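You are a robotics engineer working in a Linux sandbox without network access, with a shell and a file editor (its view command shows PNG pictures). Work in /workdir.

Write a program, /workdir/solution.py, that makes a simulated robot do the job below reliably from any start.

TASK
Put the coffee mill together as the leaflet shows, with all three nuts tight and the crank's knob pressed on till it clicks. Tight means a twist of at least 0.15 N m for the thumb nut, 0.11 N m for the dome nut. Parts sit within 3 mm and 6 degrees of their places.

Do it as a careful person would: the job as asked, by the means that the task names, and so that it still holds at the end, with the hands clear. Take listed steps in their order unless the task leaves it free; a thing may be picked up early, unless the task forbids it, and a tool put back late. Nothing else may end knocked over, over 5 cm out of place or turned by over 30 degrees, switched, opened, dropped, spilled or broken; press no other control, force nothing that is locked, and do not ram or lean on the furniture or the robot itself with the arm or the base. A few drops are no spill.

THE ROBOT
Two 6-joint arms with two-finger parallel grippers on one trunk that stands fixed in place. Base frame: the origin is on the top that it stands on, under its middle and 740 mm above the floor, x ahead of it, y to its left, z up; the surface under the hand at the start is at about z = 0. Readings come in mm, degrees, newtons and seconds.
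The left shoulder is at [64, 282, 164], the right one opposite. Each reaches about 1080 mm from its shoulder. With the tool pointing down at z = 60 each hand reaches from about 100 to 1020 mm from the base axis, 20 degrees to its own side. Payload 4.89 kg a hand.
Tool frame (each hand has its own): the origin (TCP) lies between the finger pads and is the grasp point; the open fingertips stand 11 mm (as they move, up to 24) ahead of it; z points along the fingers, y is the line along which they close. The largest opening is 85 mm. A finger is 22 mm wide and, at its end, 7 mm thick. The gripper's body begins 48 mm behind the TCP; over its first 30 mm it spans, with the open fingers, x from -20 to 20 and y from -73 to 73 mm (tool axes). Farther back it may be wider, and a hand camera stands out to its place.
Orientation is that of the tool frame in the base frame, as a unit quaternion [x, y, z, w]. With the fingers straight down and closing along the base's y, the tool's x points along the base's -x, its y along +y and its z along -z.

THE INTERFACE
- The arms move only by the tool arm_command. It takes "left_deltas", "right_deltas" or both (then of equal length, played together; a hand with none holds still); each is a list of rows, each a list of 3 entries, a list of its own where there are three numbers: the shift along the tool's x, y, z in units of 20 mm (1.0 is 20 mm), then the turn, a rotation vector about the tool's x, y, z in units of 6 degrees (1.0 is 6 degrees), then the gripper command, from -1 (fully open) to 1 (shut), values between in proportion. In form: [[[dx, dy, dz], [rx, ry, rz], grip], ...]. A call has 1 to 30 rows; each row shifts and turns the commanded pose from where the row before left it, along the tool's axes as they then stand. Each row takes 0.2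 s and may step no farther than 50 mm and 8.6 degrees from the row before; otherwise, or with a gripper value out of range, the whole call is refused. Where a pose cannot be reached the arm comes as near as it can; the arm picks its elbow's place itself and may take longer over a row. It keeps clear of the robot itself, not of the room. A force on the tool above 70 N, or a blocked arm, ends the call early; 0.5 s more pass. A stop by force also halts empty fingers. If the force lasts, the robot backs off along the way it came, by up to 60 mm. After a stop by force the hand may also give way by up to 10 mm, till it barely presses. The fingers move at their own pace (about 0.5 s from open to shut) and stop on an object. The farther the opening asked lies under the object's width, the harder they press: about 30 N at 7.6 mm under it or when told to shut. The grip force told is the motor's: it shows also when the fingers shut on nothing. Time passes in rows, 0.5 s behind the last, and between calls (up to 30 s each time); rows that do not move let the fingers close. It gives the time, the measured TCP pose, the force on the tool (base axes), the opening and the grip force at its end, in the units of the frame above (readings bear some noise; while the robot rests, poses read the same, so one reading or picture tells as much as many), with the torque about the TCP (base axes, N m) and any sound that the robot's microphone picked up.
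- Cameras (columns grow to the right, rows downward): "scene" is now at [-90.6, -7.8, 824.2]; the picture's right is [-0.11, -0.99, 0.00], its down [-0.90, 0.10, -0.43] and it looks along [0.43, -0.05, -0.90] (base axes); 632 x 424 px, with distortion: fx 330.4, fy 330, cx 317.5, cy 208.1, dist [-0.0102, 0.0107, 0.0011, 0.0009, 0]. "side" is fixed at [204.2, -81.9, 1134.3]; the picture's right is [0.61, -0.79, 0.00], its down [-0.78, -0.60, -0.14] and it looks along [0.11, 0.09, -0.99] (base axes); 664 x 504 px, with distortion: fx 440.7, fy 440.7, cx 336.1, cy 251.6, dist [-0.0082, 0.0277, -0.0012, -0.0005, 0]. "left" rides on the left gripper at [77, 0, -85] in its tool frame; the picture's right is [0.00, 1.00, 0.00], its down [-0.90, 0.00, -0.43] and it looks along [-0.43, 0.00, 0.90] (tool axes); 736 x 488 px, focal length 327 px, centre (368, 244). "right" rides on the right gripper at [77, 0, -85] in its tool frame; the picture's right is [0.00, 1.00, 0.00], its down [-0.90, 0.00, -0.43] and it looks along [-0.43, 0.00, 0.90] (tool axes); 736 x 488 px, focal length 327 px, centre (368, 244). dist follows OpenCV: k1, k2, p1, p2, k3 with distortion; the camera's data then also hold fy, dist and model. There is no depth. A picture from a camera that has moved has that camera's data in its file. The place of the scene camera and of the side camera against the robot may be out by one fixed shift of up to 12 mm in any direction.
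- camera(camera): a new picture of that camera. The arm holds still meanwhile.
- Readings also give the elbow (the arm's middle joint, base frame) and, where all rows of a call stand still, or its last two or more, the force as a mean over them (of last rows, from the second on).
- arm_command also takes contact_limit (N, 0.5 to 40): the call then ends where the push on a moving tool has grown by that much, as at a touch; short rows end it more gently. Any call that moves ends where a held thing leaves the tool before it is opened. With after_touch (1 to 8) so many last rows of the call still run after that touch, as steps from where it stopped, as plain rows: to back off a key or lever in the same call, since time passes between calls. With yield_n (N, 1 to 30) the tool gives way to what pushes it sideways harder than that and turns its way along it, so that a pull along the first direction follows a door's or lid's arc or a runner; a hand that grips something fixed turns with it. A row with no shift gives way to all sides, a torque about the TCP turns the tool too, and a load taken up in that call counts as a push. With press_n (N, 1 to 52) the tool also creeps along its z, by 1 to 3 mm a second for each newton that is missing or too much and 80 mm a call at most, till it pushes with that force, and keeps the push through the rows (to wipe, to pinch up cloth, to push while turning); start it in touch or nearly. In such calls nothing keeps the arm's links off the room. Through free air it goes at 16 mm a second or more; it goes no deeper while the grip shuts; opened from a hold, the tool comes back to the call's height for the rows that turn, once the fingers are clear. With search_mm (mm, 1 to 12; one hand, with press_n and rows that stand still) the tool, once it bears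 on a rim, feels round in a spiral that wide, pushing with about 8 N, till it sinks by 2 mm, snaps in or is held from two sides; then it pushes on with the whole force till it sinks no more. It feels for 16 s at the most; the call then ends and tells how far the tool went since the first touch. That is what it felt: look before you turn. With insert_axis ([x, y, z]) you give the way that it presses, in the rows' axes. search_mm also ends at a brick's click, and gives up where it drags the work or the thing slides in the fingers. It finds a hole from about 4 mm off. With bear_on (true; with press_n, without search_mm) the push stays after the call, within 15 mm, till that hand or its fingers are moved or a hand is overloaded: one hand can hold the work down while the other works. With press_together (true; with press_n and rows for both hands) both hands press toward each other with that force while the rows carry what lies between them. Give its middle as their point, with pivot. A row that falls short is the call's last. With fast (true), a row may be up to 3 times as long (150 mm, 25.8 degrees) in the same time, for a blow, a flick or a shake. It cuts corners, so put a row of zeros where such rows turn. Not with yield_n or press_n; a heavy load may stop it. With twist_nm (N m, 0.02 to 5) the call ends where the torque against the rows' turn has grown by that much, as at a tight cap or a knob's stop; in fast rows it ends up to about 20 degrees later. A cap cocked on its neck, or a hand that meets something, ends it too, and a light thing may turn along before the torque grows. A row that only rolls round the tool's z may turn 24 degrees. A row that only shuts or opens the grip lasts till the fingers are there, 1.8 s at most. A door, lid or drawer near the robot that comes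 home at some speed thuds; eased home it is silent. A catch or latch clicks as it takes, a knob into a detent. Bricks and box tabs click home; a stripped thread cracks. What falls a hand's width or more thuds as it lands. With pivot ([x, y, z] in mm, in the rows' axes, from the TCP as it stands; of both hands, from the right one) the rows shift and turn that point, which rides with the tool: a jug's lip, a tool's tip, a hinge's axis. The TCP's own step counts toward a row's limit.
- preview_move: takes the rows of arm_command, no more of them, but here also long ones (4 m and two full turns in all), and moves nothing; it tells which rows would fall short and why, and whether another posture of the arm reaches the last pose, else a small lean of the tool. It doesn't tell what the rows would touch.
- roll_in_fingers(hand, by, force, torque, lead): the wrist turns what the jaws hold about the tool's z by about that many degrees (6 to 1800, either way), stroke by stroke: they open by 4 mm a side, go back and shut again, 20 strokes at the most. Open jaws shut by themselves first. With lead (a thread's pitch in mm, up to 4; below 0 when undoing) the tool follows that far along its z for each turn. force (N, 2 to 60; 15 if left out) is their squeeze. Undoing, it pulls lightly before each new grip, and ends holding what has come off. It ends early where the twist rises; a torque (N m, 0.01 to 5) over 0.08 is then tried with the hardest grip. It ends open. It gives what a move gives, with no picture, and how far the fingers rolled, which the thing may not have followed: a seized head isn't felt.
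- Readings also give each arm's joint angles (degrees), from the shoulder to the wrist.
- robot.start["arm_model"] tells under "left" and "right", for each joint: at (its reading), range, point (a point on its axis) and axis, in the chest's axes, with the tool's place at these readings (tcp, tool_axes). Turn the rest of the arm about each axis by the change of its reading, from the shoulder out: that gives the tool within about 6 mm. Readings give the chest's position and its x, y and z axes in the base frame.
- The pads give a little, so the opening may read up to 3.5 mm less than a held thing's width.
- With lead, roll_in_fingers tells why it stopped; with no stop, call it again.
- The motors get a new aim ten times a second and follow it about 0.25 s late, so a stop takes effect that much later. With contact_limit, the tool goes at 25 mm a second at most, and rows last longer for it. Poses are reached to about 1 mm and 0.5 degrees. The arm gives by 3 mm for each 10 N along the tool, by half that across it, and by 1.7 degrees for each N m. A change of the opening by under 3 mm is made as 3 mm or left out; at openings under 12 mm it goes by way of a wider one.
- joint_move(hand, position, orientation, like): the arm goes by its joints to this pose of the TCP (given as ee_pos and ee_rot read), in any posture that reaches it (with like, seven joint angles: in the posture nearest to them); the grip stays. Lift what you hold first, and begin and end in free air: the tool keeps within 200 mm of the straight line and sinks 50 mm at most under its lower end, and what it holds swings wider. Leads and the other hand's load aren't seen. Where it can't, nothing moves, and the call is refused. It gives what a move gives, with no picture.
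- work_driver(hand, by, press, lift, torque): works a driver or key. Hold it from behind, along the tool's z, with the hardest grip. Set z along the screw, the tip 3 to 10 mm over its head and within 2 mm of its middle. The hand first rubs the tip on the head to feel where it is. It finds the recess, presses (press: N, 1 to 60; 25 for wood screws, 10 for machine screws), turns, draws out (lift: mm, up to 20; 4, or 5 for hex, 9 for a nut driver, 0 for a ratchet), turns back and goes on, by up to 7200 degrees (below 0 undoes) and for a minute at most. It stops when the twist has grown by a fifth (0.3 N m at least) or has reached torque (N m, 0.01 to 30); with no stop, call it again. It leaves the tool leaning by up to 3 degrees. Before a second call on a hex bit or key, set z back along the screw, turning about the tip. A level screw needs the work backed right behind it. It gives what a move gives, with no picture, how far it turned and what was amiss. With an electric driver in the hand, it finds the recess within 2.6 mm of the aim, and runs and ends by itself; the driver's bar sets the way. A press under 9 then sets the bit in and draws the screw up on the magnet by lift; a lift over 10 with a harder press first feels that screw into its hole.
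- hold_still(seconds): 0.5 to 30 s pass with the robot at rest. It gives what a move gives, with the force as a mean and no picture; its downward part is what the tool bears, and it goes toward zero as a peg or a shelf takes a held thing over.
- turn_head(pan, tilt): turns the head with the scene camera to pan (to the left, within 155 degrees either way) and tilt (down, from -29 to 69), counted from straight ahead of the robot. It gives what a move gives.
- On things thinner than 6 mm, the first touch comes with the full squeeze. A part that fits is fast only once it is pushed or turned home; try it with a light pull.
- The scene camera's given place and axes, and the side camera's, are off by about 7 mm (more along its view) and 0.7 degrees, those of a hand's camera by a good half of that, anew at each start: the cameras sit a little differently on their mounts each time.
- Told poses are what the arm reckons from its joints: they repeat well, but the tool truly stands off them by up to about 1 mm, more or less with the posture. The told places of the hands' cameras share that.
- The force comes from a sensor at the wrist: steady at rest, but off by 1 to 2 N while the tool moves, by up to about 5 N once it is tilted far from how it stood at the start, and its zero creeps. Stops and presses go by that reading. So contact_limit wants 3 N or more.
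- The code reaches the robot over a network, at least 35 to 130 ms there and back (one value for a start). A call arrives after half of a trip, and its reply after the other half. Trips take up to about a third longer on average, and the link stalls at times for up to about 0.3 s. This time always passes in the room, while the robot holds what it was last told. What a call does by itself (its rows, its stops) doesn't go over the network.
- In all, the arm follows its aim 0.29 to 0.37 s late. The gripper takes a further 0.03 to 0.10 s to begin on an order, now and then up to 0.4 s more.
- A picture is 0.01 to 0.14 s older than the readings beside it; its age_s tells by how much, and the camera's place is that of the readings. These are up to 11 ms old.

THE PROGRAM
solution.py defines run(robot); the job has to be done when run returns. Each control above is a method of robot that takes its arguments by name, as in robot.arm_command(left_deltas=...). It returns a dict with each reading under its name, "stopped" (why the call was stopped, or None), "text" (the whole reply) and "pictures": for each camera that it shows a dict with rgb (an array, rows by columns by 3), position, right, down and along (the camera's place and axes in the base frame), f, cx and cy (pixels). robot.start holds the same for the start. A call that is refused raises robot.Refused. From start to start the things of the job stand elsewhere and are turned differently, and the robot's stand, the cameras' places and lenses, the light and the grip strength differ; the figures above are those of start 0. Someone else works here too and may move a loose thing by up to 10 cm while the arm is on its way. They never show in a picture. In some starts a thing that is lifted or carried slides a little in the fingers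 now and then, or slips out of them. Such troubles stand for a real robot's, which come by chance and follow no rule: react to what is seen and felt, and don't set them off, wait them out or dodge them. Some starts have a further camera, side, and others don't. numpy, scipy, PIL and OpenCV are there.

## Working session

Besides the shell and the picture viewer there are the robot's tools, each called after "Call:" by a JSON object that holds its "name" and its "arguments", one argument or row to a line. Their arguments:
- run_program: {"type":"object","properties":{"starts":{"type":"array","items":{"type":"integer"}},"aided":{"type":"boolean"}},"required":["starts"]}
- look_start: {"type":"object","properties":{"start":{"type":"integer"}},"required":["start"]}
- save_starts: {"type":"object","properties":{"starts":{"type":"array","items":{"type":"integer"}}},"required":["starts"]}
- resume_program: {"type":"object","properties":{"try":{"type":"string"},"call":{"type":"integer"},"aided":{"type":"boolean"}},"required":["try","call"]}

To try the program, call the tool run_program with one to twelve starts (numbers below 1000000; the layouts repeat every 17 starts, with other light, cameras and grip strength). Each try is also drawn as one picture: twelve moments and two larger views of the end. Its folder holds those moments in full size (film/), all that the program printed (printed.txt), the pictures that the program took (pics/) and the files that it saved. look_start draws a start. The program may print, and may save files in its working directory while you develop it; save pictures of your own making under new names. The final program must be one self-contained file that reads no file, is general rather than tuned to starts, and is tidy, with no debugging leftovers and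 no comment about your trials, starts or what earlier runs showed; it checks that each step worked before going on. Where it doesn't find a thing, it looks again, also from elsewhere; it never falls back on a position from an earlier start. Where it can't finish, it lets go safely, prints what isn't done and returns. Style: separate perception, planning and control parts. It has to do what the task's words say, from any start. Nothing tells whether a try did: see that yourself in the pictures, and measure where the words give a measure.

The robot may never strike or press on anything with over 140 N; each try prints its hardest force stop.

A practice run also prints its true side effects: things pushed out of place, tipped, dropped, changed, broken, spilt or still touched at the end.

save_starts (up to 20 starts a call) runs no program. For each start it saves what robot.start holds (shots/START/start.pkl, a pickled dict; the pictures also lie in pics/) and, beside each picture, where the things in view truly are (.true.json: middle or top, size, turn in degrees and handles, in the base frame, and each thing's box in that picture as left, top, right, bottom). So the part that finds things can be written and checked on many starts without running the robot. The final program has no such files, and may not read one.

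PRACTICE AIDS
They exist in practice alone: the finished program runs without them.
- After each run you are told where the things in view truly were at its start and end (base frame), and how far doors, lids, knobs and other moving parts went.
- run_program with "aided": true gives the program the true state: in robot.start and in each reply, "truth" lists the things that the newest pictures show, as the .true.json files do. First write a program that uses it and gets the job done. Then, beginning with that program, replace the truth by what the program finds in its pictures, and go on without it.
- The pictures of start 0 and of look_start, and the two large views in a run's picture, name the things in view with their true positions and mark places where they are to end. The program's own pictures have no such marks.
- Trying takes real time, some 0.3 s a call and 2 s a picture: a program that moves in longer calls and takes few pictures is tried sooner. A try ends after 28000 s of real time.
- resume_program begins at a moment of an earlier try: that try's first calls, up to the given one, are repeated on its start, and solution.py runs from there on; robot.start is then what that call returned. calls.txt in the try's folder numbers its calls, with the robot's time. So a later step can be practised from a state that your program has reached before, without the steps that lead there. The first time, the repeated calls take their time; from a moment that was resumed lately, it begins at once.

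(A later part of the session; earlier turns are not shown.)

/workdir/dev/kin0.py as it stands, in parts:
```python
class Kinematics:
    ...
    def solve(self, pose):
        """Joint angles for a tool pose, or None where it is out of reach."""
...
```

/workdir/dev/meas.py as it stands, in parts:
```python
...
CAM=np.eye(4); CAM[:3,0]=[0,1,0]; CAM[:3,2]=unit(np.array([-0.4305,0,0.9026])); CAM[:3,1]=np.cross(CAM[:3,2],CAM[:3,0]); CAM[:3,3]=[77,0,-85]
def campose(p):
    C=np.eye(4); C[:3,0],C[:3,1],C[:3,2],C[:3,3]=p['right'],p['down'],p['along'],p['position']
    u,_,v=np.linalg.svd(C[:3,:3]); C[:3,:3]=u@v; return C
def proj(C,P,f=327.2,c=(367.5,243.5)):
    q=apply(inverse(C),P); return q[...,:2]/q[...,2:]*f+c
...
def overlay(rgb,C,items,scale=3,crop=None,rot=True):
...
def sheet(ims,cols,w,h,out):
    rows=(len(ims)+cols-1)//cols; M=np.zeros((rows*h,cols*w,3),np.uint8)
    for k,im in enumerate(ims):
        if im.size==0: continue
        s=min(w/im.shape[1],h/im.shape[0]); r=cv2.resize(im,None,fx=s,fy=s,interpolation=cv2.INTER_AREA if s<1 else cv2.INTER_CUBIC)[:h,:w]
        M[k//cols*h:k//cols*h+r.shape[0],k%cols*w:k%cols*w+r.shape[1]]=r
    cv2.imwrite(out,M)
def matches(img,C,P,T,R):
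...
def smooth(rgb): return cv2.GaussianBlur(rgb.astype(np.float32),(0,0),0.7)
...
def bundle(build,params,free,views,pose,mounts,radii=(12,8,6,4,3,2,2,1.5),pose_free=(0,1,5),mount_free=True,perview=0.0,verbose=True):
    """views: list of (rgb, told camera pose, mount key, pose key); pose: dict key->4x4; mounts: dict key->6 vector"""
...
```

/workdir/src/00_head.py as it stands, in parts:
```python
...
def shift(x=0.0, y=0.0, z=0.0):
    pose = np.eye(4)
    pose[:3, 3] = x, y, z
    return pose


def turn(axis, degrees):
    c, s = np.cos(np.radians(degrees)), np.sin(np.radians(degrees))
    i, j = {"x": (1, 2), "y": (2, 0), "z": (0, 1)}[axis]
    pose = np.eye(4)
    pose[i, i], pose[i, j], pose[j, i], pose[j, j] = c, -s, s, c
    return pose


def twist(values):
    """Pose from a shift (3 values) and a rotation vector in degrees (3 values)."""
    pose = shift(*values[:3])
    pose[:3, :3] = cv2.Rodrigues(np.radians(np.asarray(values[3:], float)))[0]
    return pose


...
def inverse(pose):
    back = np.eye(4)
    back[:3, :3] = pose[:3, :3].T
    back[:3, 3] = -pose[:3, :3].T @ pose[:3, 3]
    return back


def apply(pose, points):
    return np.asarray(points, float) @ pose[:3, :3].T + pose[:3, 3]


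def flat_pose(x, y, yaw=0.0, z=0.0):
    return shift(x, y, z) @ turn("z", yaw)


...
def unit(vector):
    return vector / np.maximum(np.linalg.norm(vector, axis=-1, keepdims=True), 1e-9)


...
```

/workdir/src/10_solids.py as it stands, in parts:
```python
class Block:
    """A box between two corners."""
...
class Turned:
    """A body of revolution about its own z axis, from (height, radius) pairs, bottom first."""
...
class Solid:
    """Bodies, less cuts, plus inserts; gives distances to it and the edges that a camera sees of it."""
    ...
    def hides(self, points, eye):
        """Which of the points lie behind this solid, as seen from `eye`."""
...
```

View /workdir/v/a.png

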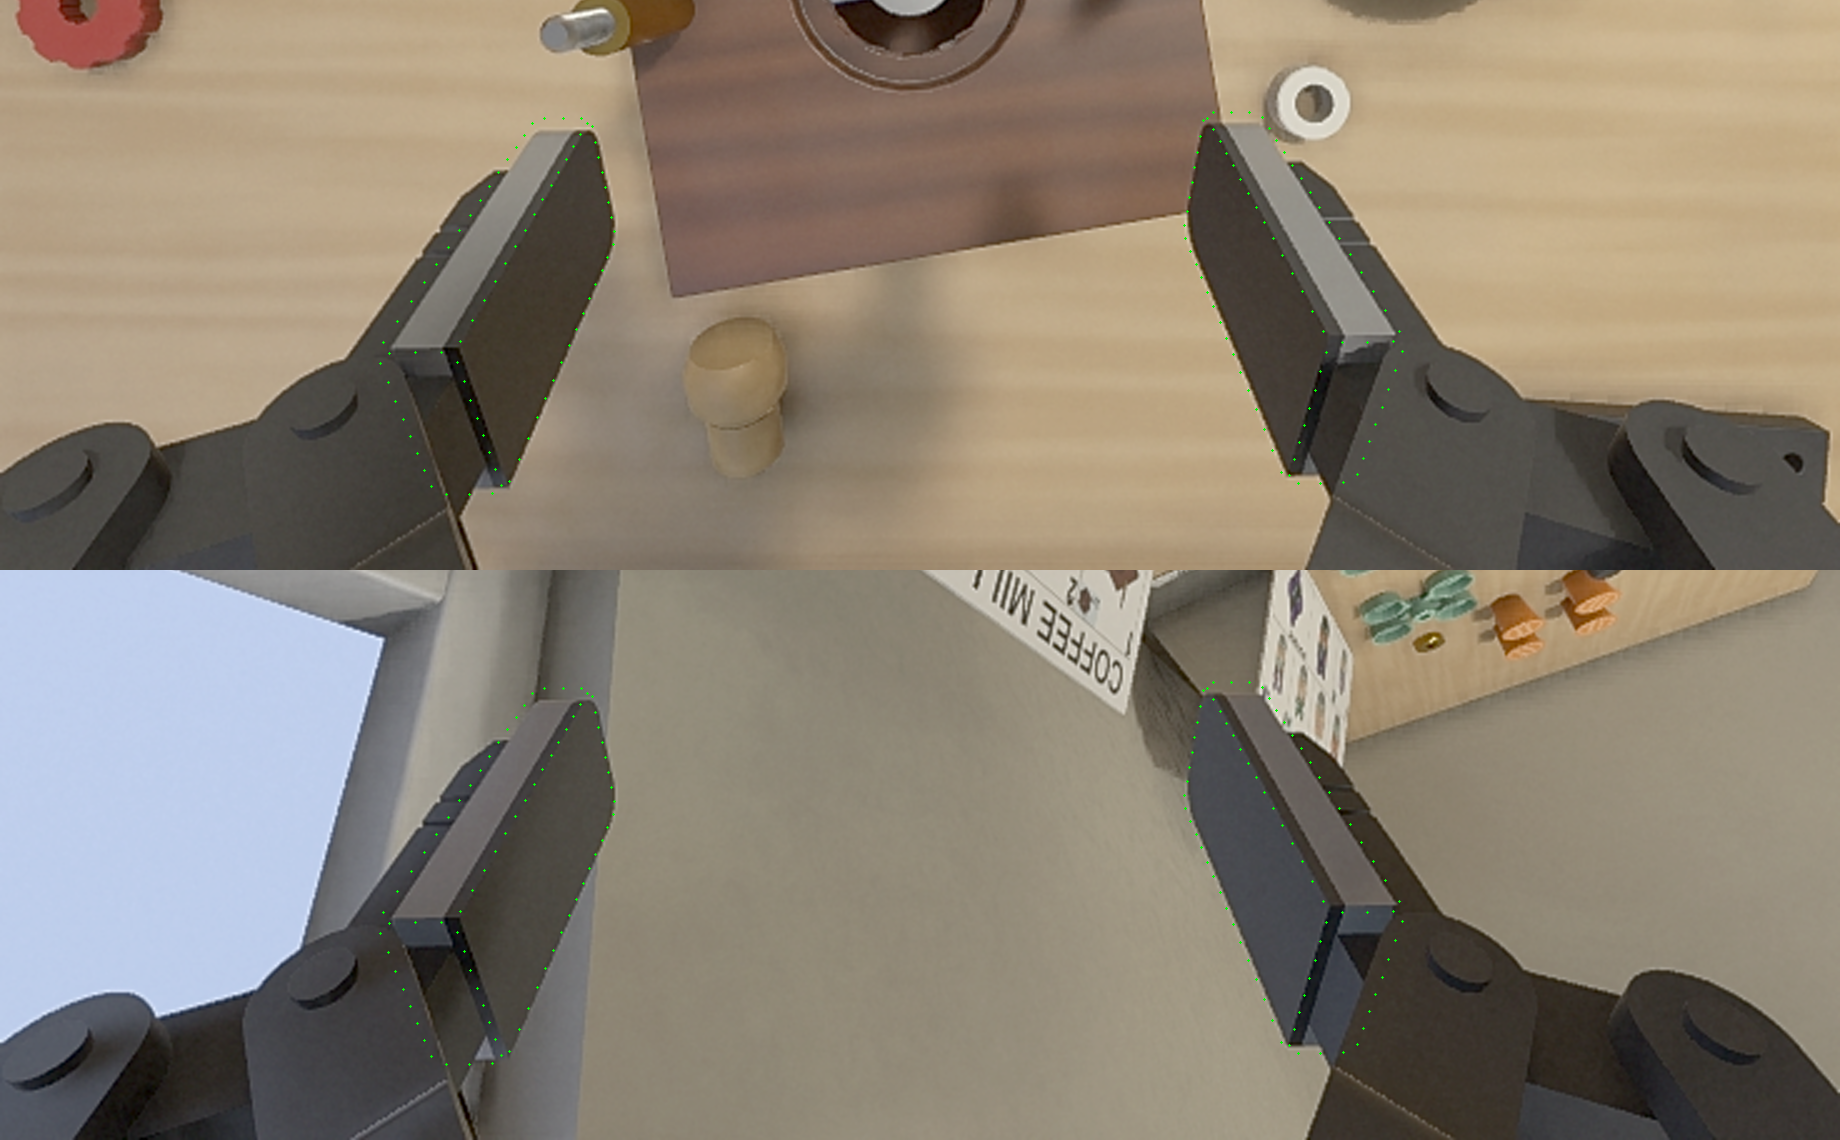

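```bash
cd /workdir; cat > dev/m_f.py <<'E'
exec(open('dev/meas.py').read())
S=pickle.load(open('runs/007_start7/shots.pkl','rb'))
p,P,M,cams=pickle.load(open('v/case7.pkl','rb'))
# segments: (start,end) with y relative to the inner face
seg=np.array([[(-11,0,-25),(-11,0,4)],[(-6,0,11),(6,0,11)],[(9.6,0.7,9.6),(9.6,5.5,9.6)],[(11,6.6,-25),(11,6.6,4)],[(11,1.3,-25),(11,1.3,4)],[(11,1.8,-26.2),(11,6,-26.2)],[(-11,0.3,-26.5),(-11,3,-26.5)]],float)
dirs=np.array([(0,1,0),(0,1,0),(0.7,0,0.7),(0,1,0),(0,1,0),(0,0,1),(0,0,1)],float)
def pts(d,gap):
    P=[];T=[];I=[]
    for k,(a,b) in enumerate(seg):
        n=max(4,int(np.linalg.norm(b-a)/1.0)); q=a+np.linspace(0,1,n)[:,None]*(b-a)+d[k]*dirs[k]+[0,gap/2,0]
        for s in (1,-1): P.append(q*[1,s,1]); T.append(np.tile(unit(b-a)*[1,s,1],(n,1))); I+=[k]*n
    return np.vstack(P),np.vstack(T),np.array(I)
def fit(shots,m,d,free_m,free_d,radii):
    imgs=[smooth(255*(s['pic']['rgb']/255.)**0.7) for s in shots]
    for R in radii:
        Pp,T,I=pts(d,85.2); data=[matches(im,CAM@twist(m),Pp,T,R) for im in imgs]
        def res(x,full=False):
            uv=proj(CAM@twist(m+x[:6]*free_m),pts(d+x[6:]*free_d,85.2)[0]); r=np.concatenate([((uv-tg)*n).sum(1)*w for tg,n,w in data])
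            if full: return r
            s=0.15*R; r=np.sign(r)*np.sqrt(np.log1p((r/s)**2))*s
            return np.r_[r/np.sqrt(len(imgs)),(m+x[:6])*[.2,.2,.2,2,2,2],x[6:]*0.1]
        x=least_squares(res,np.zeros(13),max_nfev=10).x; r=res(x,True); m=m+x[:6]*free_m; d=d+x[6:]*free_d
    II=np.tile(I,len(imgs))
    return m,d,[round(float(np.median(np.abs(r[(II==k)&(r!=0)]))),2) for k in range(7)]
m,d,r=fit(S[:9],M['r'],np.zeros(7),0,1,(3,2,2,1.5)); print(m.round(2),d.round(2),r)
m2,d2,r=fit(S[:9],m,d,1,1,(2,1.5,1.5)); print(m2.round(2),d2.round(2),r)
m2,d2,r=fit(S[:9],m,d,1,0,(2,1.5,1.5)); print(m2.round(2),d2.round(2),r)
for st in (0,1,2,3,4,6,8,9):
    Q=pickle.load(open(f'runs/008_start{st}/shots.pkl','rb'))
    for h in (0,4):
        sh=Q[h:h+4]
        # coarse search
        g=np.median([smooth(s['pic']['rgb']) for s in sh],axis=0).astype(np.float32); gx=cv2.Sobel(g,-1,1,0); gy=cv2.Sobel(g,-1,0,1)
        Pp,T,I=pts(d,85.2); best=(-1,None)
        for t in itertools.product(np.arange(-7,7.1,0.5),np.arange(-7,7.1,0.5),np.arange(-7,7.1,1)):
            C=CAM@shift(*t); uv=proj(C,Pp[::3]); tt=unit(proj(C,Pp[::3]+T[::3])-uv); i=np.clip(np.round(uv).astype(int),0,[735,487])
            e=np.linalg.norm(-gx[i[:,1],i[:,0]]*tt[:,1:]+gy[i[:,1],i[:,0]]*tt[:,:1],axis=1); sc=np.mean(e/(e+60))
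            if sc>best[0]: best=(sc,t)
        m2,d2,r=fit(sh,np.r_[best[1],0,0,0],d,1,0,(4,3,2,1.5,1.5)); m3,d3,_=fit(sh,m2,d,1,1,(1.5,1.5)); print(st,h,m2.round(2),r,(d3-d).round(2))
E
time python3 dev/m_f.py
```

```text
[ 1.99 -3.41  1.63 -0.06  0.56  0.38] [-0.17 -0.36  0.29 -0.13  0.08  0.48  0.68] [0.2, 0.25, 0.15, 0.34, 0.17, 0.41, 0.16]
[ 1.98 -2.44  0.59  0.05  0.5   0.52] [-0.03  0.34 -0.61 -0.09  0.13 -1.09 -0.65] [0.06, 0.09, 0.21, 0.05, 0.04, 0.05, 0.07]
[ 2.03 -3.15  2.07 -0.02  0.47  0.51] [-0.17 -0.36  0.29 -0.13  0.08  0.48  0.68] [0.26, 0.08, 0.22, 0.06, 0.05, 0.15, 0.49]
0 0 [-0.98 -1.93  0.8   0.01  0.07 -0.03] [0.41, 0.13, 0.28, 0.08, 0.22, 0.1, 1.05] [-0.31  0.56 -1.57 -0.74 -0.77 -2.02 -1.43]
0 4 [-1.27  1.36 -6.32 -0.02  0.03  0.01] [0.25, 0.07, 0.08, 0.08, 0.13, 0.04, 0.51] [-0.97 -2.2   1.1  -1.65 -1.55  3.07  3.88]
1 0 [ 5.67  4.71  4.6  -0.12 -0.2   0.11] [0.28, 0.07, 0.2, 0.1, 0.04, 0.35, 0.22] [ 0.84  1.24 -0.35  1.11  1.03 -1.5  -1.59]
1 4 [-0.85 -2.17 -2.67  0.18 -0.03 -0.1 ] [0.35, 0.08, 0.22, 0.09, 0.3, 0.12, 0.55] [-0.98 -0.75 -0.93 -1.7  -1.65 -0.37  0.39]
2 0 [ 0.44  0.96  2.51 -0.06 -0.11 -0.2 ] [0.36, 0.08, 0.22, 0.04, 0.09, 0.07, 0.7] [ 1.08  0.83  0.51  1.44  1.25 -0.15 -0.3 ]
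2 4 [ 0.48 -2.48  7.31  0.02 -0.13 -0.12] [0.36, 0.09, 0.21, 0.1, 0.19, 0.11, 0.84] [ 0.95  3.16 -2.8   1.24  1.01 -5.36 -5.34]
3 0 [ 0.39  0.11  1.31 -0.03  0.07 -0.09] [0.42, 0.08, 0.09, 0.05, 0.11, 0.24, 1.1] [ 0.54  0.5   0.02  0.59  0.47 -0.32 -0.19]
3 4 [ 1.87 -6.02  5.04 -0.06 -0.22 -0.13] [0.27, 0.07, 0.26, 0.04, 0.07, 0.21, 0.35] [-0.35  2.31 -3.91 -0.72 -0.67 -5.76 -5.33]
4 0 [ 0.56  3.17  5.22  0.23  0.03 -0.11] [0.48, 0.28, 0.37, 0.11, 0.17, nan, 0.28] [ 2.54  1.85  1.87  3.73  3.24  0.66 -0.57]
4 4 [-0.43  1.15 -3.62  0.05 -0.17 -0.18] [0.46, 0.06, 0.28, 0.11, 0.43, 0.2, 0.73] [-0.22 -1.36  1.22 -0.62 -0.77  2.48  3.19]
6 0 [-1.87 -1.1   8.67 -0.12  0.12 -0.13] [0.37, 0.09, 0.44, 0.06, 0.1, 0.15, 0.97] [ 1.79  2.91 -0.99  2.52  2.22 -3.47 -3.75]
6 4 [-1.38  4.35  4.55 -0.09 -0.18 -0.22] [0.36, 0.1, 0.08, 0.1, 0.17, 0.08, 0.58] [2.45 1.34 2.12 3.65 3.17 1.27 0.49]
8 0 [ 0.03  2.26  4.39 -0.15 -0.13  0.07] [0.38, 0.07, 0.29, 0.05, 0.08, 0.11, 0.53] [ 1.95  1.43  1.12  2.81  2.49  0.13 -0.49]
8 4 [-6.8  -0.98 -1.02 -0.12 -0.1   0.15] [0.08, 0.13, 0.31, 0.58, 0.08, 0.52, 0.22] [-0.54 -0.52 -0.09 -0.57 -0.77 -0.28  0.29]
9 0 [ 4.55  2.27 -2.05  0.08  0.07 -0.15] [0.49, 0.12, 0.25, 0.08, 0.32, 0.29, 0.78] [ 0.1  -0.46  0.52 -0.14 -0.27  1.05  1.54]
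9 4 [-1.24 -0.74 -8.3  -0.07  0.16  0.44] [0.31, 0.04, 0.26, 0.11, 0.3, 0.08, 0.88] [-1.99 -2.59 -0.06 -3.2  -3.01  1.92  3.52]
numpy/_core/fromnumeric.py:3860: RuntimeWarning: Mean of empty slice.
  return _methods._mean(a, axis=axis, dtype=dtype,
numpy/_core/_methods.py:144: RuntimeWarning: invalid value encountered in scalar divide
  ret = ret.dtype.type(ret / rcount)

real	0m24.646s
user	0m28.517s
sys	0m0.325s
```

```bash
cd /workdir; cat > dev/m_f.py <<'E'
exec(open('dev/meas.py').read())
S=pickle.load(open('runs/007_start7/shots.pkl','rb'))
p,P,M,cams=pickle.load(open('v/case7.pkl','rb'))
seg=np.array([[(-11,0,-25),(-11,0,4)],[(-6,0,11),(6,0,11)],[(9.6,0.7,9.6),(9.6,5.5,9.6)],[(11,6.6,-25),(11,6.6,4)],[(11,1.3,-25),(11,1.3,4)],[(11,1.8,-26.2),(11,6,-26.2)],[(-11,0.5,-26.5),(-11,3,-26.5)]],float)
dirs=np.array([(0,1,0),(0,1,0),(0.7,0,0.7),(0,1,0),(0,1,0),(0,0,1),(0,0,1)],float)
def ends(d): return seg+d.reshape(7,2,1)*dirs[:,None]
def pts(d,gap):
    P=[];T=[];I=[]
    for k,(a,b) in enumerate(ends(d)):
        n=max(4,int(np.linalg.norm(seg[k,1]-seg[k,0])/1.0)); q=a+np.linspace(0,1,n)[:,None]*(b-a)+[0,gap/2,0]
        for s in (1,-1): P.append(q*[1,s,1]); T.append(np.tile(unit(b-a)*[1,s,1],(n,1))); I+=[k]*n
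    return np.vstack(P),np.vstack(T),np.array(I)
def fit(shots,m,d,fm,fd,radii):
    imgs=[smooth(255*(s['pic']['rgb']/255.)**0.7) for s in shots]
    fm=np.ones(6)*fm
    for R in radii:
        Pp,T,I=pts(d,85.2); data=[matches(im,CAM@twist(m),Pp,T,R) for im in imgs]; W=np.concatenate([w for _,_,w in data])
        def res(x):
            uv=proj(CAM@twist(m+x[:6]*fm),pts(d+x[6:]*fd,85.2)[0]); return np.concatenate([((uv-tg)*n).sum(1) for tg,n,w in data])
        x=np.zeros(20); r=res(x); J=np.array([(res(e*1e-3)-r)/1e-3 for e in np.eye(20)]).T
        pr=np.r_[[1/4**2]*3,[1/0.3**2]*3,[1]*14]*0.3
        for it in range(6):
            e=r+J@x; w=W/(1+(e/(0.15*R))**2)/len(imgs)*4
            x=np.linalg.solve(J.T@(w[:,None]*J)+np.diag(pr),-J.T@(w*r)-pr*np.r_[m*fm,d*0])
        r=res(x); m=m+x[:6]*fm; d=d+x[6:]*fd
    II=np.tile(I,len(imgs))
    return m,d,[round(float(np.median(np.abs(r[(II==k)&(W>0)]))),2) if ((II==k)&(W>0)).any() else None for k in range(7)]
m,d,r=fit(S[:9],M['r'],np.zeros(14),0,1,(3,2,2,1.5)); print(m.round(2),d.round(2),r)
m,d,r=fit(S[:9],m,d,[1,0,0,0,1,1],1,(2,1.5,1.5)); print(m.round(2),d.round(2),r)
m2,d2,r=fit(S[:9],m,d,1,0,(2,1.5,1.5)); print(m2.round(2),r)
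print(ends(d).round(2).tolist())
for st in (0,1,2,3,4,6,8,9):
    Q=pickle.load(open(f'runs/008_start{st}/shots.pkl','rb'))
    for h in (0,4):
        sh=Q[h:h+4]
        g=np.median([smooth(s['pic']['rgb']) for s in sh],axis=0).astype(np.float32); gx=cv2.Sobel(g,-1,1,0); gy=cv2.Sobel(g,-1,0,1)
        Pp,T,I=pts(d,85.2); best=(-1,None)
        for t in itertools.product(np.arange(-8,8.1,0.7),np.arange(-8,8.1,0.7),np.arange(-10,10.1,1.5)):
            C=CAM@shift(*t); uv=proj(C,Pp[::3]); tt=unit(proj(C,Pp[::3]+T[::3])-uv); i=np.clip(np.round(uv).astype(int),0,[735,487])
            e=np.linalg.norm(-gx[i[:,1],i[:,0]]*tt[:,1:]+gy[i[:,1],i[:,0]]*tt[:,:1],axis=1); sc=np.mean(e/(e+60))
            if sc>best[0]: best=(sc,t)
        m2,d2,r=fit(sh,np.r_[best[1],0,0,0],d,1,0,(4,3,2,1.5,1.5)); print(st,h,m2.round(2),r)
E
time python3 dev/m_f.py
```

```text
[ 1.99 -3.41  1.63 -0.06  0.56  0.38] [-0.19 -0.16 -0.43 -0.05  0.28  0.29 -0.14 -0.14  0.07  0.08  0.32  0.27
  0.7   0.66] [0.26, 0.51, 0.18, 0.29, 0.17, 0.74, 0.19]
[ 1.99 -3.41  1.63 -0.06  0.5   0.53] [ 0.11  0.1  -0.22 -0.21  0.29  0.4   0.14  0.09  0.34  0.3   0.45  0.37
  0.73  0.72] [0.08, 0.08, 0.19, 0.05, 0.05, 0.03, 0.11]
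[ 2.01 -3.41  1.63 -0.06  0.5   0.53] [0.07, 0.08, 0.26, 0.05, 0.05, 0.03, 0.11]
[[[-11.0, 0.11, -25.0], [-11.0, 0.1, 4.0]], [[-6.0, -0.22, 11.0], [6.0, -0.21, 11.0]], [[9.81, 0.7, 9.81], [9.88, 5.5, 9.88]], [[11.0, 6.74, -25.0], [11.0, 6.69, 4.0]], [[11.0, 1.64, -25.0], [11.0, 1.6, 4.0]], [[11.0, 1.8, -25.75], [11.0, 6.0, -25.83]], [[-11.0, 0.5, -25.77], [-11.0, 3.0, -25.78]]]
0 0 [-1.03 -2.23  0.33 -0.09  0.07 -0.07] [0.21, 0.24, 0.31, 0.09, 0.29, 0.13, 0.57]
0 4 [-1.34  1.21 -6.87 -0.01  0.06  0.01] [0.1, 0.1, 0.09, 0.12, 0.13, 0.06, 0.45]
1 0 [ 6.    4.5   4.22 -0.15 -0.32  0.17] [0.07, 0.08, 0.11, 0.08, 0.04, 0.27, 0.33]
1 4 [-0.81 -2.18 -3.24  0.27 -0.05 -0.08] [0.15, 0.15, 0.28, 0.11, 0.34, 0.15, 0.39]
2 0 [ 0.44  0.69  2.06 -0.14 -0.12 -0.22] [0.13, 0.15, 0.2, 0.06, 0.1, 0.06, 0.11]
2 4 [ 0.62 -2.73  6.89 -0.04 -0.18 -0.08] [0.15, 0.11, 0.24, 0.15, 0.21, 0.09, 0.41]
3 0 [ 0.22 -0.16  0.84 -0.11  0.14 -0.13] [0.17, 0.2, 0.11, 0.07, 0.14, 0.17, 0.38]
3 4 [ 2.03 -6.38  4.67 -0.16 -0.27 -0.08] [0.08, 0.1, 0.29, 0.07, 0.07, 0.19, 0.21]
4 0 [ 0.38  1.17  8.61  0.2   0.1  -0.16] [0.18, 0.14, 0.26, 0.1, 0.24, 0.14, 0.43]
4 4 [-0.12  1.01 -4.13  0.05 -0.3  -0.12] [0.25, 0.12, 0.32, 0.11, 0.58, 0.26, 1.18]
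6 0 [-2.26 -1.49  8.31 -0.28  0.26 -0.24] [0.16, 0.15, 0.41, 0.08, 0.12, 0.16, 0.24]
6 4 [-1.33  4.17  4.1  -0.11 -0.21 -0.21] [0.15, 0.11, 0.12, 0.15, 0.18, 0.07, 0.25]
8 0 [ 0.22  1.96  4.   -0.24 -0.21  0.12] [0.11, 0.1, 0.22, 0.05, 0.1, 0.27, 0.05]
8 4 [-7.28 -0.39  0.37 -0.03 -0.14  0.29] [0.13, 0.18, 0.14, 0.14, 0.56, 0.19, 1.32]
9 0 [ 4.25  2.26 -2.63  0.15  0.2  -0.22] [0.23, 0.17, 0.22, 0.07, 0.41, 0.34, 0.92]
9 4 [-1.09 -0.98 -8.82 -0.12  0.1   0.49] [0.17, 0.09, 0.28, 0.15, 0.35, 0.09, 0.85]
real	0m12.452s
user	0m11.981s
sys	0m0.299s
```

```bash
cd /workdir; cat > src/15_gripper.py <<'E'

class Gripper:
    """Shape of a hand in its tool frame, for an opening `gap`."""
    OPEN = 85.2
    CAMERA = np.array([[0.0, -0.9026, -0.4305, 77.0], [1.0, 0.0, 0.0, 0.0],
                       [0.0, -0.4305, 0.9026, -85.0], [0.0, 0.0, 0.0, 1.0]])

    @staticmethod
    def tip(gap):
        """How far the fingertips stand ahead of the TCP."""
        return 11.0 + 0.95 * (np.sqrt(57.15 ** 2 - (gap / 2 - 5.0) ** 2) - 43.04)

    @classmethod
    def fingers(cls, gap):
        tip, face = cls.tip(gap), gap / 2
        spans = [(11, face, face + 7.5, tip - 37.5, tip), (8, face + 7, face + 12, tip - 20, tip - 6),
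                 (8, face + 7, face + 17, tip - 37, tip - 20), (14, face + 3, face + 31, tip - 55, tip - 35),
                 (20, 10, max(face + 31, 62), -80, tip - 53)]
        return [Block((-x, min(s * a, s * b), z0), (x, max(s * a, s * b), z1))
                for x, a, b, z0, z1 in spans for s in (-1, 1)] + [Block((-20, -32, -80), (20, 32, -48))]


class Pads:
    """The crisp edges of the finger pads, from which a hand camera learns how it sits on its mount."""
    LINES = np.array([[(-11, 0.11, -36), (-11, 0.10, -7)], [(-6, -0.22, 0), (6, -0.22, 0)],
                      [(9.84, 0.7, -1.16), (9.84, 5.5, -1.16)], [(11, 6.72, -36), (11, 6.72, -7)],
                      [(11, 1.62, -36), (11, 1.62, -7)], [(11, 1.8, -36.8), (11, 6.0, -36.8)]])

    def __init__(self, gap):
        runs = [np.linspace(a, b, max(4, int(np.linalg.norm(b - a)))) for a, b in self.LINES]
        points = np.vstack(runs) + [0, gap / 2, Gripper.tip(gap)]
        tangents = np.vstack([unit(np.gradient(run, axis=0)) for run in runs])
        self.samples = np.vstack([points, points * [1, -1, 1]]), np.vstack([tangents, tangents * [1, -1, 1]])

    def edges(self, eye):
        return self.samples

E
cat > src/30_vision.py <<'E'

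# =============================================================================
# Perception
# =============================================================================

def sample(image, pixels):
    """Bilinear look-up at an array (rows, columns, 2) of pixel places; zero outside the image."""
    pixels = np.asarray(pixels, np.float32)
    return cv2.remap(image, pixels[..., 0], pixels[..., 1], cv2.INTER_LINEAR)


def edge_field(tones, floor):
    """Two channels: cosine and sine of twice the edge normal's angle, fading out where contrast is under `floor`."""
    across, down = (cv2.Sobel(tones, -1, *order, ksize=3) / 8 for order in ((1, 0), (0, 1)))
    xx, yy, xy = (across ** 2).sum(-1), (down ** 2).sum(-1), (across * down).sum(-1)
    return np.dstack([xx - yy, 2 * xy]) / (xx + yy + floor ** 2)[..., None]


def doubled(normals):
    return np.stack([normals[..., 0] ** 2 - normals[..., 1] ** 2, 2 * normals[..., 0] * normals[..., 1]], -1)


class Mount:
    """How far a hand camera sits off its told place: a shift and a turn in its own axes."""
    SPREAD = np.array([4.0, 4.0, 5.0, 0.3, 0.3, 0.3])

    def __init__(self):
        self.error = np.zeros(6)


class Picture:
    """A hand camera's picture, with where the hand stood."""

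    def __init__(self, data, mount, gap):
        self.rgb, self.mount, self.gap = np.asarray(data["rgb"], np.uint8), mount, gap
        self.focal, self.centre = data["f"], np.array([data["cx"], data["cy"]]) - 0.5
        told = shift(*data["position"])
        told[:3, :3] = Rotation.from_matrix(np.transpose([data["right"], data["down"], data["along"]])).as_matrix()
        self.tool = told @ inverse(Gripper.CAMERA)
        self.size = np.array(self.rgb.shape[1::-1])

    @property
    def pose(self):
        return self.tool @ Gripper.CAMERA @ twist(self.mount.error)

    @functools.cached_property
    def tones(self):
        """Smoothed logarithmic colours, so that an edge counts alike in light and in shade."""
        return np.log(cv2.GaussianBlur(self.rgb.astype(np.float32), (0, 0), 0.8) + 30)

    @functools.cached_property
    def field(self):
        return edge_field(self.tones, 0.022)

    @functools.cached_property
    def clear(self):
        """1 where the picture is not covered by the hand's own fingers."""
        mask = np.ones(self.rgb.shape[:2], np.uint8)
        to_camera = inverse(Gripper.CAMERA @ twist(self.mount.error))
        for block in Gripper.fingers(self.gap):
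            corners = self.project(apply(to_camera, list(itertools.product(*zip(block.low, block.high)))))
            cv2.fillConvexPoly(mask, cv2.convexHull(np.round(corners).astype(np.int32)), 0)
        mask[[0, -1]], mask[:, [0, -1]] = 0, 0
        return cv2.erode(mask, np.ones((7, 7), np.uint8)).astype(np.float32)

    def project(self, points):
        """Pixels of points given in the camera's frame."""
        return points[..., :2] / np.maximum(points[..., 2:], 1.0) * self.focal + self.centre

    def pixels(self, points):
        return self.project(apply(inverse(self.pose), points))

    def normals(self, points, tangents):
        along = unit(self.project(points + 0.2 * tangents) - self.project(points))
        return np.stack([-along[..., 1], along[..., 0]], -1)

    def nearest_edges(self, pixels, normals, reach):
        """For each pixel, the offset along its normal to the likeliest edge, and that edge's weight."""
        offsets = np.arange(-reach - 1, reach + 1.01, 0.5)
        line = pixels[:, None] + offsets[:, None] * normals[:, None]
        profile = sum(sample(self.tones, line + k * normals[:, None, ::-1] * [1, -1]) for k in (-1.2, 0, 1.2)) / 3
        slope = np.linalg.norm(profile[:, 2:] - profile[:, :-2], axis=2)
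        peaks = (slope[:, 1:-1] >= slope[:, 2:]) & (slope[:, 1:-1] >= slope[:, :-2])
        merit = peaks * np.sqrt(slope[:, 1:-1]) * np.exp(-(offsets[2:-2] / reach) ** 2)
        rows, best = np.arange(len(pixels)), merit.argmax(axis=1)
        before, top, after = (slope[rows, best + k] for k in range(3))
        fine = np.clip(0.5 * (before - after) / np.minimum(before - 2 * top + after, -1e-6), -1, 1)
        inside = np.all((line[:, [0, -1]] > 2) & (line[:, [0, -1]] < self.size - 3), axis=(1, 2))
        return offsets[best + 2] + 0.5 * fine, inside * (merit.max(axis=1) > 0) * top ** 2 / (top ** 2 + 0.04 ** 2)


class Sighting:
    """The edges of a solid that a picture should show, with what stands in the way left out."""

    def __init__(self, picture, solid, pose, others=(), masked=True):
        self.picture = picture
        camera = picture.pose
        points, tangents = solid.edges(apply(inverse(pose), camera[:3, 3]))
        world = apply(pose, points)
        seen = apply(inverse(camera), world)[:, 2] > 30
        if masked and len(points):
            seen &= sample(picture.clear, picture.pixels(world)[None])[0] > 0.5
        for other, place in others:
            back = inverse(place)
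            seen[seen] = ~other.hides(apply(back, world[seen]), apply(back, camera[:3, 3]))
        self.points, self.tangents, self.share = points[seen], tangents[seen], seen.mean() if len(seen) else 0.0

    def lay(self, in_camera):
        """Pixels and normals of the edges, for the solid's pose in the camera's frame."""
        points = apply(in_camera, self.points)
        return self.picture.project(points), self.picture.normals(points, self.tangents @ in_camera[:3, :3].T)

    def support(self, pose):
        """How well the picture's edges run along the solid's: near 0 by chance, 1 at best."""
        if not len(self.points):
            return 0.0
        pixels, normals = self.lay(inverse(self.picture.pose) @ pose)
        return float((sample(self.picture.field, pixels[None])[0] * doubled(normals)).sum(-1).mean())


def adjust(terms, values, spread, reaches, centre=0.0):
    """Fits `values` so that model edges lie on picture edges.

    Each term is a sighting and a function from the values to the solid's pose in that camera's frame.
    `spread` is how far each value is expected to lie from `centre`; `reaches` are search widths in pixels.
    """
    values, firmness = np.array(values, float), 1 / np.asarray(spread, float) ** 2
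    terms = [term for term in terms if len(term[0].points)]
    for reach in reaches if terms else ():
        slopes, misses, weights = [], [], []
        for sighting, place in terms:
            pixels, normals = sighting.lay(place(values))
            miss, weight = sighting.picture.nearest_edges(pixels, normals, reach)
            moved = [sighting.picture.project(apply(place(values + step), sighting.points))
                     for step in 0.01 * np.eye(len(values))]
            slopes.append(((np.array(moved) - pixels) * normals).sum(-1).T / 0.01)
            misses.append(miss)
            weights.append(weight)
        slopes, misses, weights = np.vstack(slopes), np.concatenate(misses), np.concatenate(weights)
        step = np.zeros(len(values))
        for tolerance in (0.6, 0.4, 0.3, 0.2, 0.2):
            trust = 2 * weights / (1 + ((slopes @ step - misses) / (tolerance * reach)) ** 2)
            step = np.linalg.solve(slopes.T @ (trust[:, None] * slopes) + np.diag(firmness),
                                   slopes.T @ (trust * misses) - firmness * (values - centre))
        values += step
    return values


def nudged(pose, values):
    """The pose shifted and turned about its own origin, in the axes of the frame it is given in."""
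    return shift(*pose[:3, 3]) @ twist(values) @ shift(*-pose[:3, 3]) @ pose


def refine(solid, pose, pictures, spread, reaches=(4, 3, 2, 1.5), others=()):
    """The pose near `pose` at which the solid fits the pictures best; `spread` bounds each of its six freedoms."""
    values = np.zeros(6)
    for stage in (reaches[:2], reaches[2:]):
        terms = [(Sighting(picture, solid, nudged(pose, values), others),
                  lambda v, back=inverse(picture.pose): back @ nudged(pose, v)) for picture in pictures]
        values = adjust(terms, values, np.maximum(spread, 1e-3), stage)
    return nudged(pose, values)


def pad_terms(pictures):
    return [(Sighting(picture, Pads(picture.gap), picture.tool, masked=False),
             lambda v: inverse(Gripper.CAMERA @ twist(v[:6]))) for picture in pictures]


def calibrate_on_fingers(pictures):
    """Sets the mount of the camera that took these pictures, all with the hand wide open."""
    first = pictures[0]
    field = cv2.GaussianBlur(np.mean([edge_field(p.tones, 0.05) for p in pictures], axis=0), (0, 0), 1.2)
    points, tangents = (part[::3] for part in Pads(first.gap).samples)
    back = inverse(Gripper.CAMERA)
    points, tangents = apply(back, points), tangents @ back[:3, :3].T
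    weights = doubled(first.normals(points, tangents))
    across = np.array(list(itertools.product(np.arange(-13, 13.1, 0.6), repeat=2)))
    best = (-np.inf, None)
    for depth in np.arange(-15, 15.1, 1.5):
        shifts = np.c_[across, np.full(len(across), depth)]
        scores = (sample(field, first.project(points - shifts[:, None])) * weights).sum(-1).mean(-1)
        best = max(best, (scores.max(), tuple(shifts[scores.argmax()])))
    first.mount.error = adjust(pad_terms(pictures), np.r_[best[1], 0, 0, 0], Mount.SPREAD / len(pictures) ** 0.5,
                               (4, 3, 2, 1.5, 1.5))
    for picture in pictures:
        picture.__dict__.pop("clear", None)

E
cat > dev/common.py <<'E'
import sys,pickle,json,glob,time,os
exec(open('dev/meas.py').read())
for f in sorted(glob.glob('src/[1-4]*.py')):
    if '10_' not in f: exec(compile(open(f).read(),f,'exec'))
from PIL import Image
def loadpic(png,mount,gap=85.2):
    d=json.load(open(png[:-4]+'.json')); d['rgb']=np.array(Image.open(png).convert('RGB')); return Picture(d,mount,gap)
def truth(st):
    T={}
    for f in glob.glob(f'shots/{st%17}/pics/*.true.json'):
        for t in json.load(open(f))['things']: T[(t['name'],tuple(t['centre']))]=t
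    return list(T.values())
E
cat > dev/m_rise.py <<'E'
exec(open('dev/common.py').read())
m=Mount(); fs=sorted(glob.glob('runs/005_start5/pics/*right.png')); gaps=[85.1,64,42,29.9,21.1,13.2,4.4,0,20.9,85.1]
P=[loadpic(f,m,g) for f,g in zip(fs,gaps)]
t=time.time(); calibrate_on_fingers([P[0],P[-1]]); print(m.error.round(2),time.time()-t)
for p in P:
    s=Sighting(p,Pads(p.gap),p.tool,masked=False); back=inverse(Gripper.CAMERA@twist(m.error))
    v=adjust([(s,lambda v:back@twist(v))],np.zeros(6),[.001,1,2,.001,.001,.001],(5,3,2,1.5)); print(p.gap,round(Gripper.tip(p.gap),2),v[:3].round(2))
sheet([(p.rgb*(0.5+0.5*p.clear[...,None])).astype(np.uint8)[250:,:,::-1] for p in (P[0],P[2],P[4],P[7])],2,736,238,'v/a.png')
E
python3 dev/m_rise.py
```

```text
[ 2.73  1.27  0.46  0.23 -0.17 -0.03] 0.2537107467651367
85.1 11.04 [0.   0.   0.03]
64 17.96 [ 0.   -0.03 -0.16]
42 22.23 [0.   0.   0.05]
29.9 23.58 [0.   0.01 0.01]
21.1 24.15 [-0.    0.02  0.06]
13.2 24.38 [-0.   -0.04  0.02]
4.4 24.34 [ 0.   -0.07 -0.01]
0 24.2 [-0.    0.64 -0.17]
20.9 24.16 [-0.   -0.01  0.1 ]
85.1 11.04 [-0.   -0.   -0.12]
```

View /workdir/v/a.png

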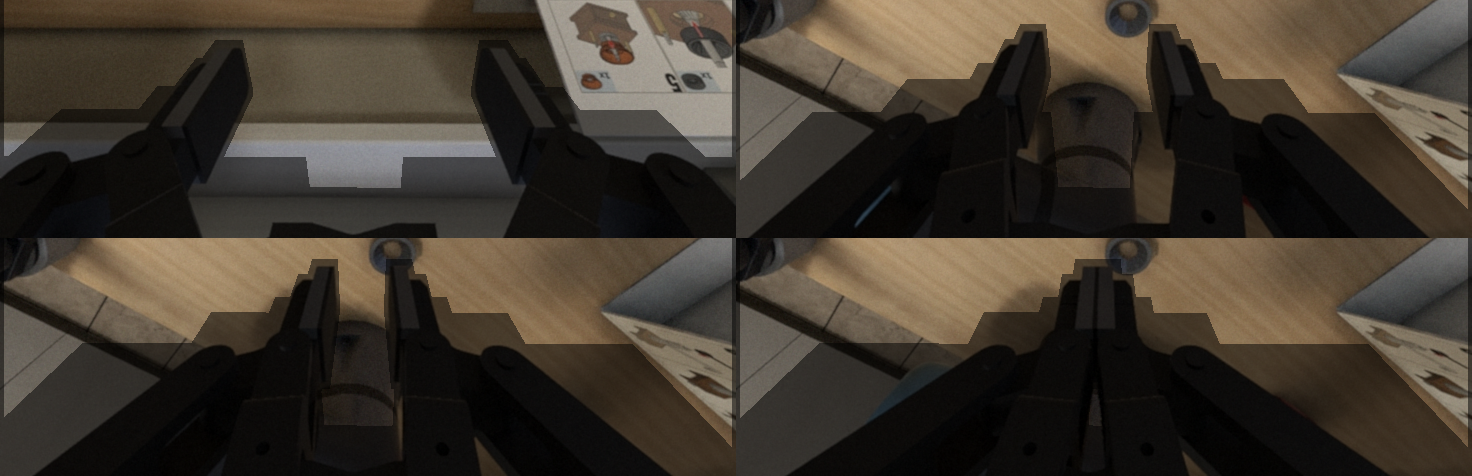

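```bash
cd /workdir; cat > dev/m_parts.py <<'E'
exec(open('dev/common.py').read())
fs=sorted(f for f in glob.glob('runs/004_start5/pics/*.png') if '/000_' not in f)
M={'left':Mount(),'right':Mount()}
P=[loadpic(f,M['left' if 'left' in f else 'right']) for f in fs]
for h in M: calibrate_on_fingers([p for p in P if p.mount is M[h]][::2]); print(h,M[h].error.round(2))
def drawer(a,yf,tf,hf,b,yb,hb,t,kz,kr,ky,nr,fl):
    K=shift(0,yf,kz)@turn('x',90)
    return Solid([Block((-a,yf,0),(a,yf+tf,hf)),Block((-b,yf+tf,0),(b,yb,hb)),Turned([(0,nr),(ky,nr),(ky,kr),(66+yf,kr)],pose=K)],[Block((-b+t,yf+tf+t,fl),(b-t,yb-t,hb))])
def ring(r,h,r1,r2,z2): return Solid([Turned([(0,r),(h,r)])],[Turned([(0,r2),(z2,r2),(h,r1)])],spacing=1.5)
def hopper(r0,z1,r2,z2,r3,h,t,t3): return Solid([Turned([(0,r0),(z1,r0),(z2,r2),(h,r3)],smooth=(2,))],[Turned([(0,r0-t),(z1,r0-t),(z2,r2-t),(h,r3-t3)],smooth=(2,))],spacing=2)
def bridge(a,b,h,r,r2,x): return Solid([Block((-a,-b,0),(a,b,h))],[Turned([(0,r),(h,r)])]+[Turned([(0,r2),(h,r2)],s*x) for s in (-1,1)],spacing=1.5)
def tube(r,h,ri): return Solid([Turned([(0,r),(h,r)])],[Turned([(0,ri),(h,ri)])],spacing=1.)
def crank(r,h,L,r2,h2,b,z0,z1,q,pr,ph):
    return Solid([Turned([(0,r),(h,r)]),Turned([(0,r2),(h2,r2),(h2,pr),(ph-1.5,pr),(ph,pr-1.5)],L,smooth=(3,)),Block((0,-b,z0),(L,b,z1))],[Block((-q,-q,0),(q,q,h))],spacing=1.2)
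def dome(r,z1,r2,z2,r3,z3,r4): return Solid([Turned([(0,r),(z1,r),(z2,r2),(z3,r3),(20,r4)],smooth=(1,2,3))],spacing=1)
def knob(r0,z1,r2,z2,r3,z3,r4,z4,r5,zc,tilt,ri): 
    K=shift(0,0,zc)@turn('y',tilt)@shift(z=-21)
    return Solid([Turned([(0,r0),(z1,r0),(z2,r2),(z3,r3),(z4,r4),(42,r5)],pose=K,smooth=(2,3,4))],[Turned([(0,ri),(18,ri)],pose=K)],spacing=1.2)
jobs={'drawer':(drawer,dict(a=52.,yf=-44.,tf=7.,hf=45.,b=47.,yb=66.,hb=40.,t=5.,kz=22.,kr=9.,ky=11.,nr=4.,fl=4.),3,flat_pose(81,187,47)),
'ring':(ring,dict(r=27.,h=20.,r1=22.,r2=12.,z2=3.),9,flat_pose(234,-341)),
'hopper':(hopper,dict(r0=27.,z1=10.,r2=42.,z2=26.,r3=47.,h=40.,t=3.,t3=3.),12,flat_pose(386,-177)),
'bridge':(bridge,dict(a=67.,b=12.,h=9.,r=6.6,r2=3.8,x=55.),15,flat_pose(496,263,63)),
'bush':(tube,dict(r=12.,h=9.,ri=6.5),18,flat_pose(374,123)),
'wheel':(tube,dict(r=20.,h=8.,ri=6.5),21,flat_pose(198,-75)),
'crank':(crank,dict(r=12.,h=10.,L=86.,r2=9.,h2=10.,b=7.,z0=1.,z1=9.,q=4.3,pr=4.,ph=26.),24,flat_pose(321,233,74)@shift(-41.5)),
'nut':(tube,dict(r=12.,h=14.,ri=3.5),30,flat_pose(223,10)),
'dome':(dome,dict(r=13.,z1=9.,r2=11.5,z2=14.,r3=8.,z3=18.,r4=3.),33,flat_pose(224,-160)),
'knob':(knob,dict(r0=11.,z1=18.,r2=15.,z2=23.,r3=16.,z3=30.,r4=14.,z4=37.,r5=10.,zc=15.,tilt=80.,ri=4.),36,flat_pose(478,-320,-63))}
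ims=[]
for name in sys.argv[1:] or jobs:
    b,p,i,pose=jobs[name]; print('==',name)
    views=[(q.rgb,q.pose,'m','c') for q in P[i:i+3]]
    pf=(0,1,5) if name in('drawer','bridge','crank','knob') else (0,1)
    p,Q,_,cams=bundle(b,p,[],views,{'c':pose},{'m':np.zeros(6)},radii=(8,6,4),mount_free=False,pose_free=pf,verbose=False)
    p,Q,_,cams=bundle(b,p,list(p),views,Q,{'m':np.zeros(6)},radii=(7,6,5,4,3,2,2),mount_free=False,pose_free=pf)
    ims+=[overlay(P[i+k].rgb,cams[k],[(b(**p),Q['c'])],3 if name in('drawer','hopper') else 5,20) for k in (0,2)]
sheet(ims,4,470,400,'v/a.png')
E
time python3 dev/m_parts.py 2>&1 | grep -v mounts
```

```text
left [-0.43 -4.56  7.16  0.2  -0.01  0.09]
right [ 2.56  1.31  0.37  0.28 -0.11 -0.09]
== drawer
{'a': 51.12, 'yf': -44.98, 'tf': 5.63, 'hf': 44.07, 'b': 46.37, 'yb': 64.41, 'hb': 39.51, 't': 4.47, 'kz': 23.48, 'kr': 7.98, 'ky': 11.14, 'nr': 3.5, 'fl': 4.82}
poses {'c': ([80.48, 187.17, 0.0], np.float64(47.17))}
med res [0.41, 0.19, 0.22]
== ring
{'r': 27.13, 'h': 18.06, 'r1': 22.12, 'r2': 11.94, 'z2': 5.76}
poses {'c': ([233.78, -341.14, 0.0], np.float64(0.0))}
med res [0.33, 0.19, 0.22]
== hopper
{'r0': 28.62, 'z1': 7.8, 'r2': 41.59, 'z2': 22.64, 'r3': 46.64, 'h': 39.21, 't': 4.86, 't3': 2.55}
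poses {'c': ([385.57, -177.14, 0.0], np.float64(0.0))}
med res [0.3, 0.21, 0.21]
== bridge
{'a': 66.56, 'b': 11.73, 'h': 8.93, 'r': 6.46, 'r2': 3.77, 'x': 54.81}
poses {'c': ([495.8, 263.28, 0.0], np.float64(62.55))}
med res [0.24, 0.15, 0.17]
== bush
{'r': 11.93, 'h': 8.87, 'ri': 6.4}
poses {'c': ([373.7, 123.36, 0.0], np.float64(0.0))}
med res [0.29, 0.57, 0.21]
== wheel
{'r': 20.77, 'h': 6.94, 'ri': 6.18}
poses {'c': ([197.42, -75.59, 0.0], np.float64(0.0))}
med res [0.36, 0.32, 0.31]
== crank
{'r': 11.89, 'h': 12.06, 'L': 84.64, 'r2': 9.86, 'h2': 10.01, 'b': 6.36, 'z0': 1.15, 'z1': 8.47, 'q': 4.11, 'pr': 3.92, 'ph': 25.77}
poses {'c': ([309.6, 193.67, 0.0], np.float64(74.14))}
med res [0.36, 0.11, 0.2]
== nut
{'r': 11.33, 'h': 14.1, 'ri': 3.28}
poses {'c': ([222.49, 9.67, 0.0], np.float64(0.0))}
med res [0.23, 0.17, 0.14]
== dome
{'r': 12.85, 'z1': 8.33, 'r2': 11.4, 'z2': 13.95, 'r3': 5.99, 'z3': 19.58, 'r4': 2.06}
poses {'c': ([223.61, -160.21, 0.0], np.float64(0.0))}
med res [0.23, 0.32, 0.25]
== knob
{'r0': 11.4, 'z1': 17.19, 'r2': 15.51, 'z2': 22.77, 'r3': 15.75, 'z3': 31.59, 'r4': 13.05, 'z4': 38.18, 'r5': 9.7, 'zc': 14.21, 'tilt': 79.01, 'ri': 5.31}
poses {'c': ([477.74, -319.52, 0.0], np.float64(-62.38))}
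med res [0.24, 0.27, 0.15]
real	0m32.488s
user	0m35.475s
sys	0m0.370s
```

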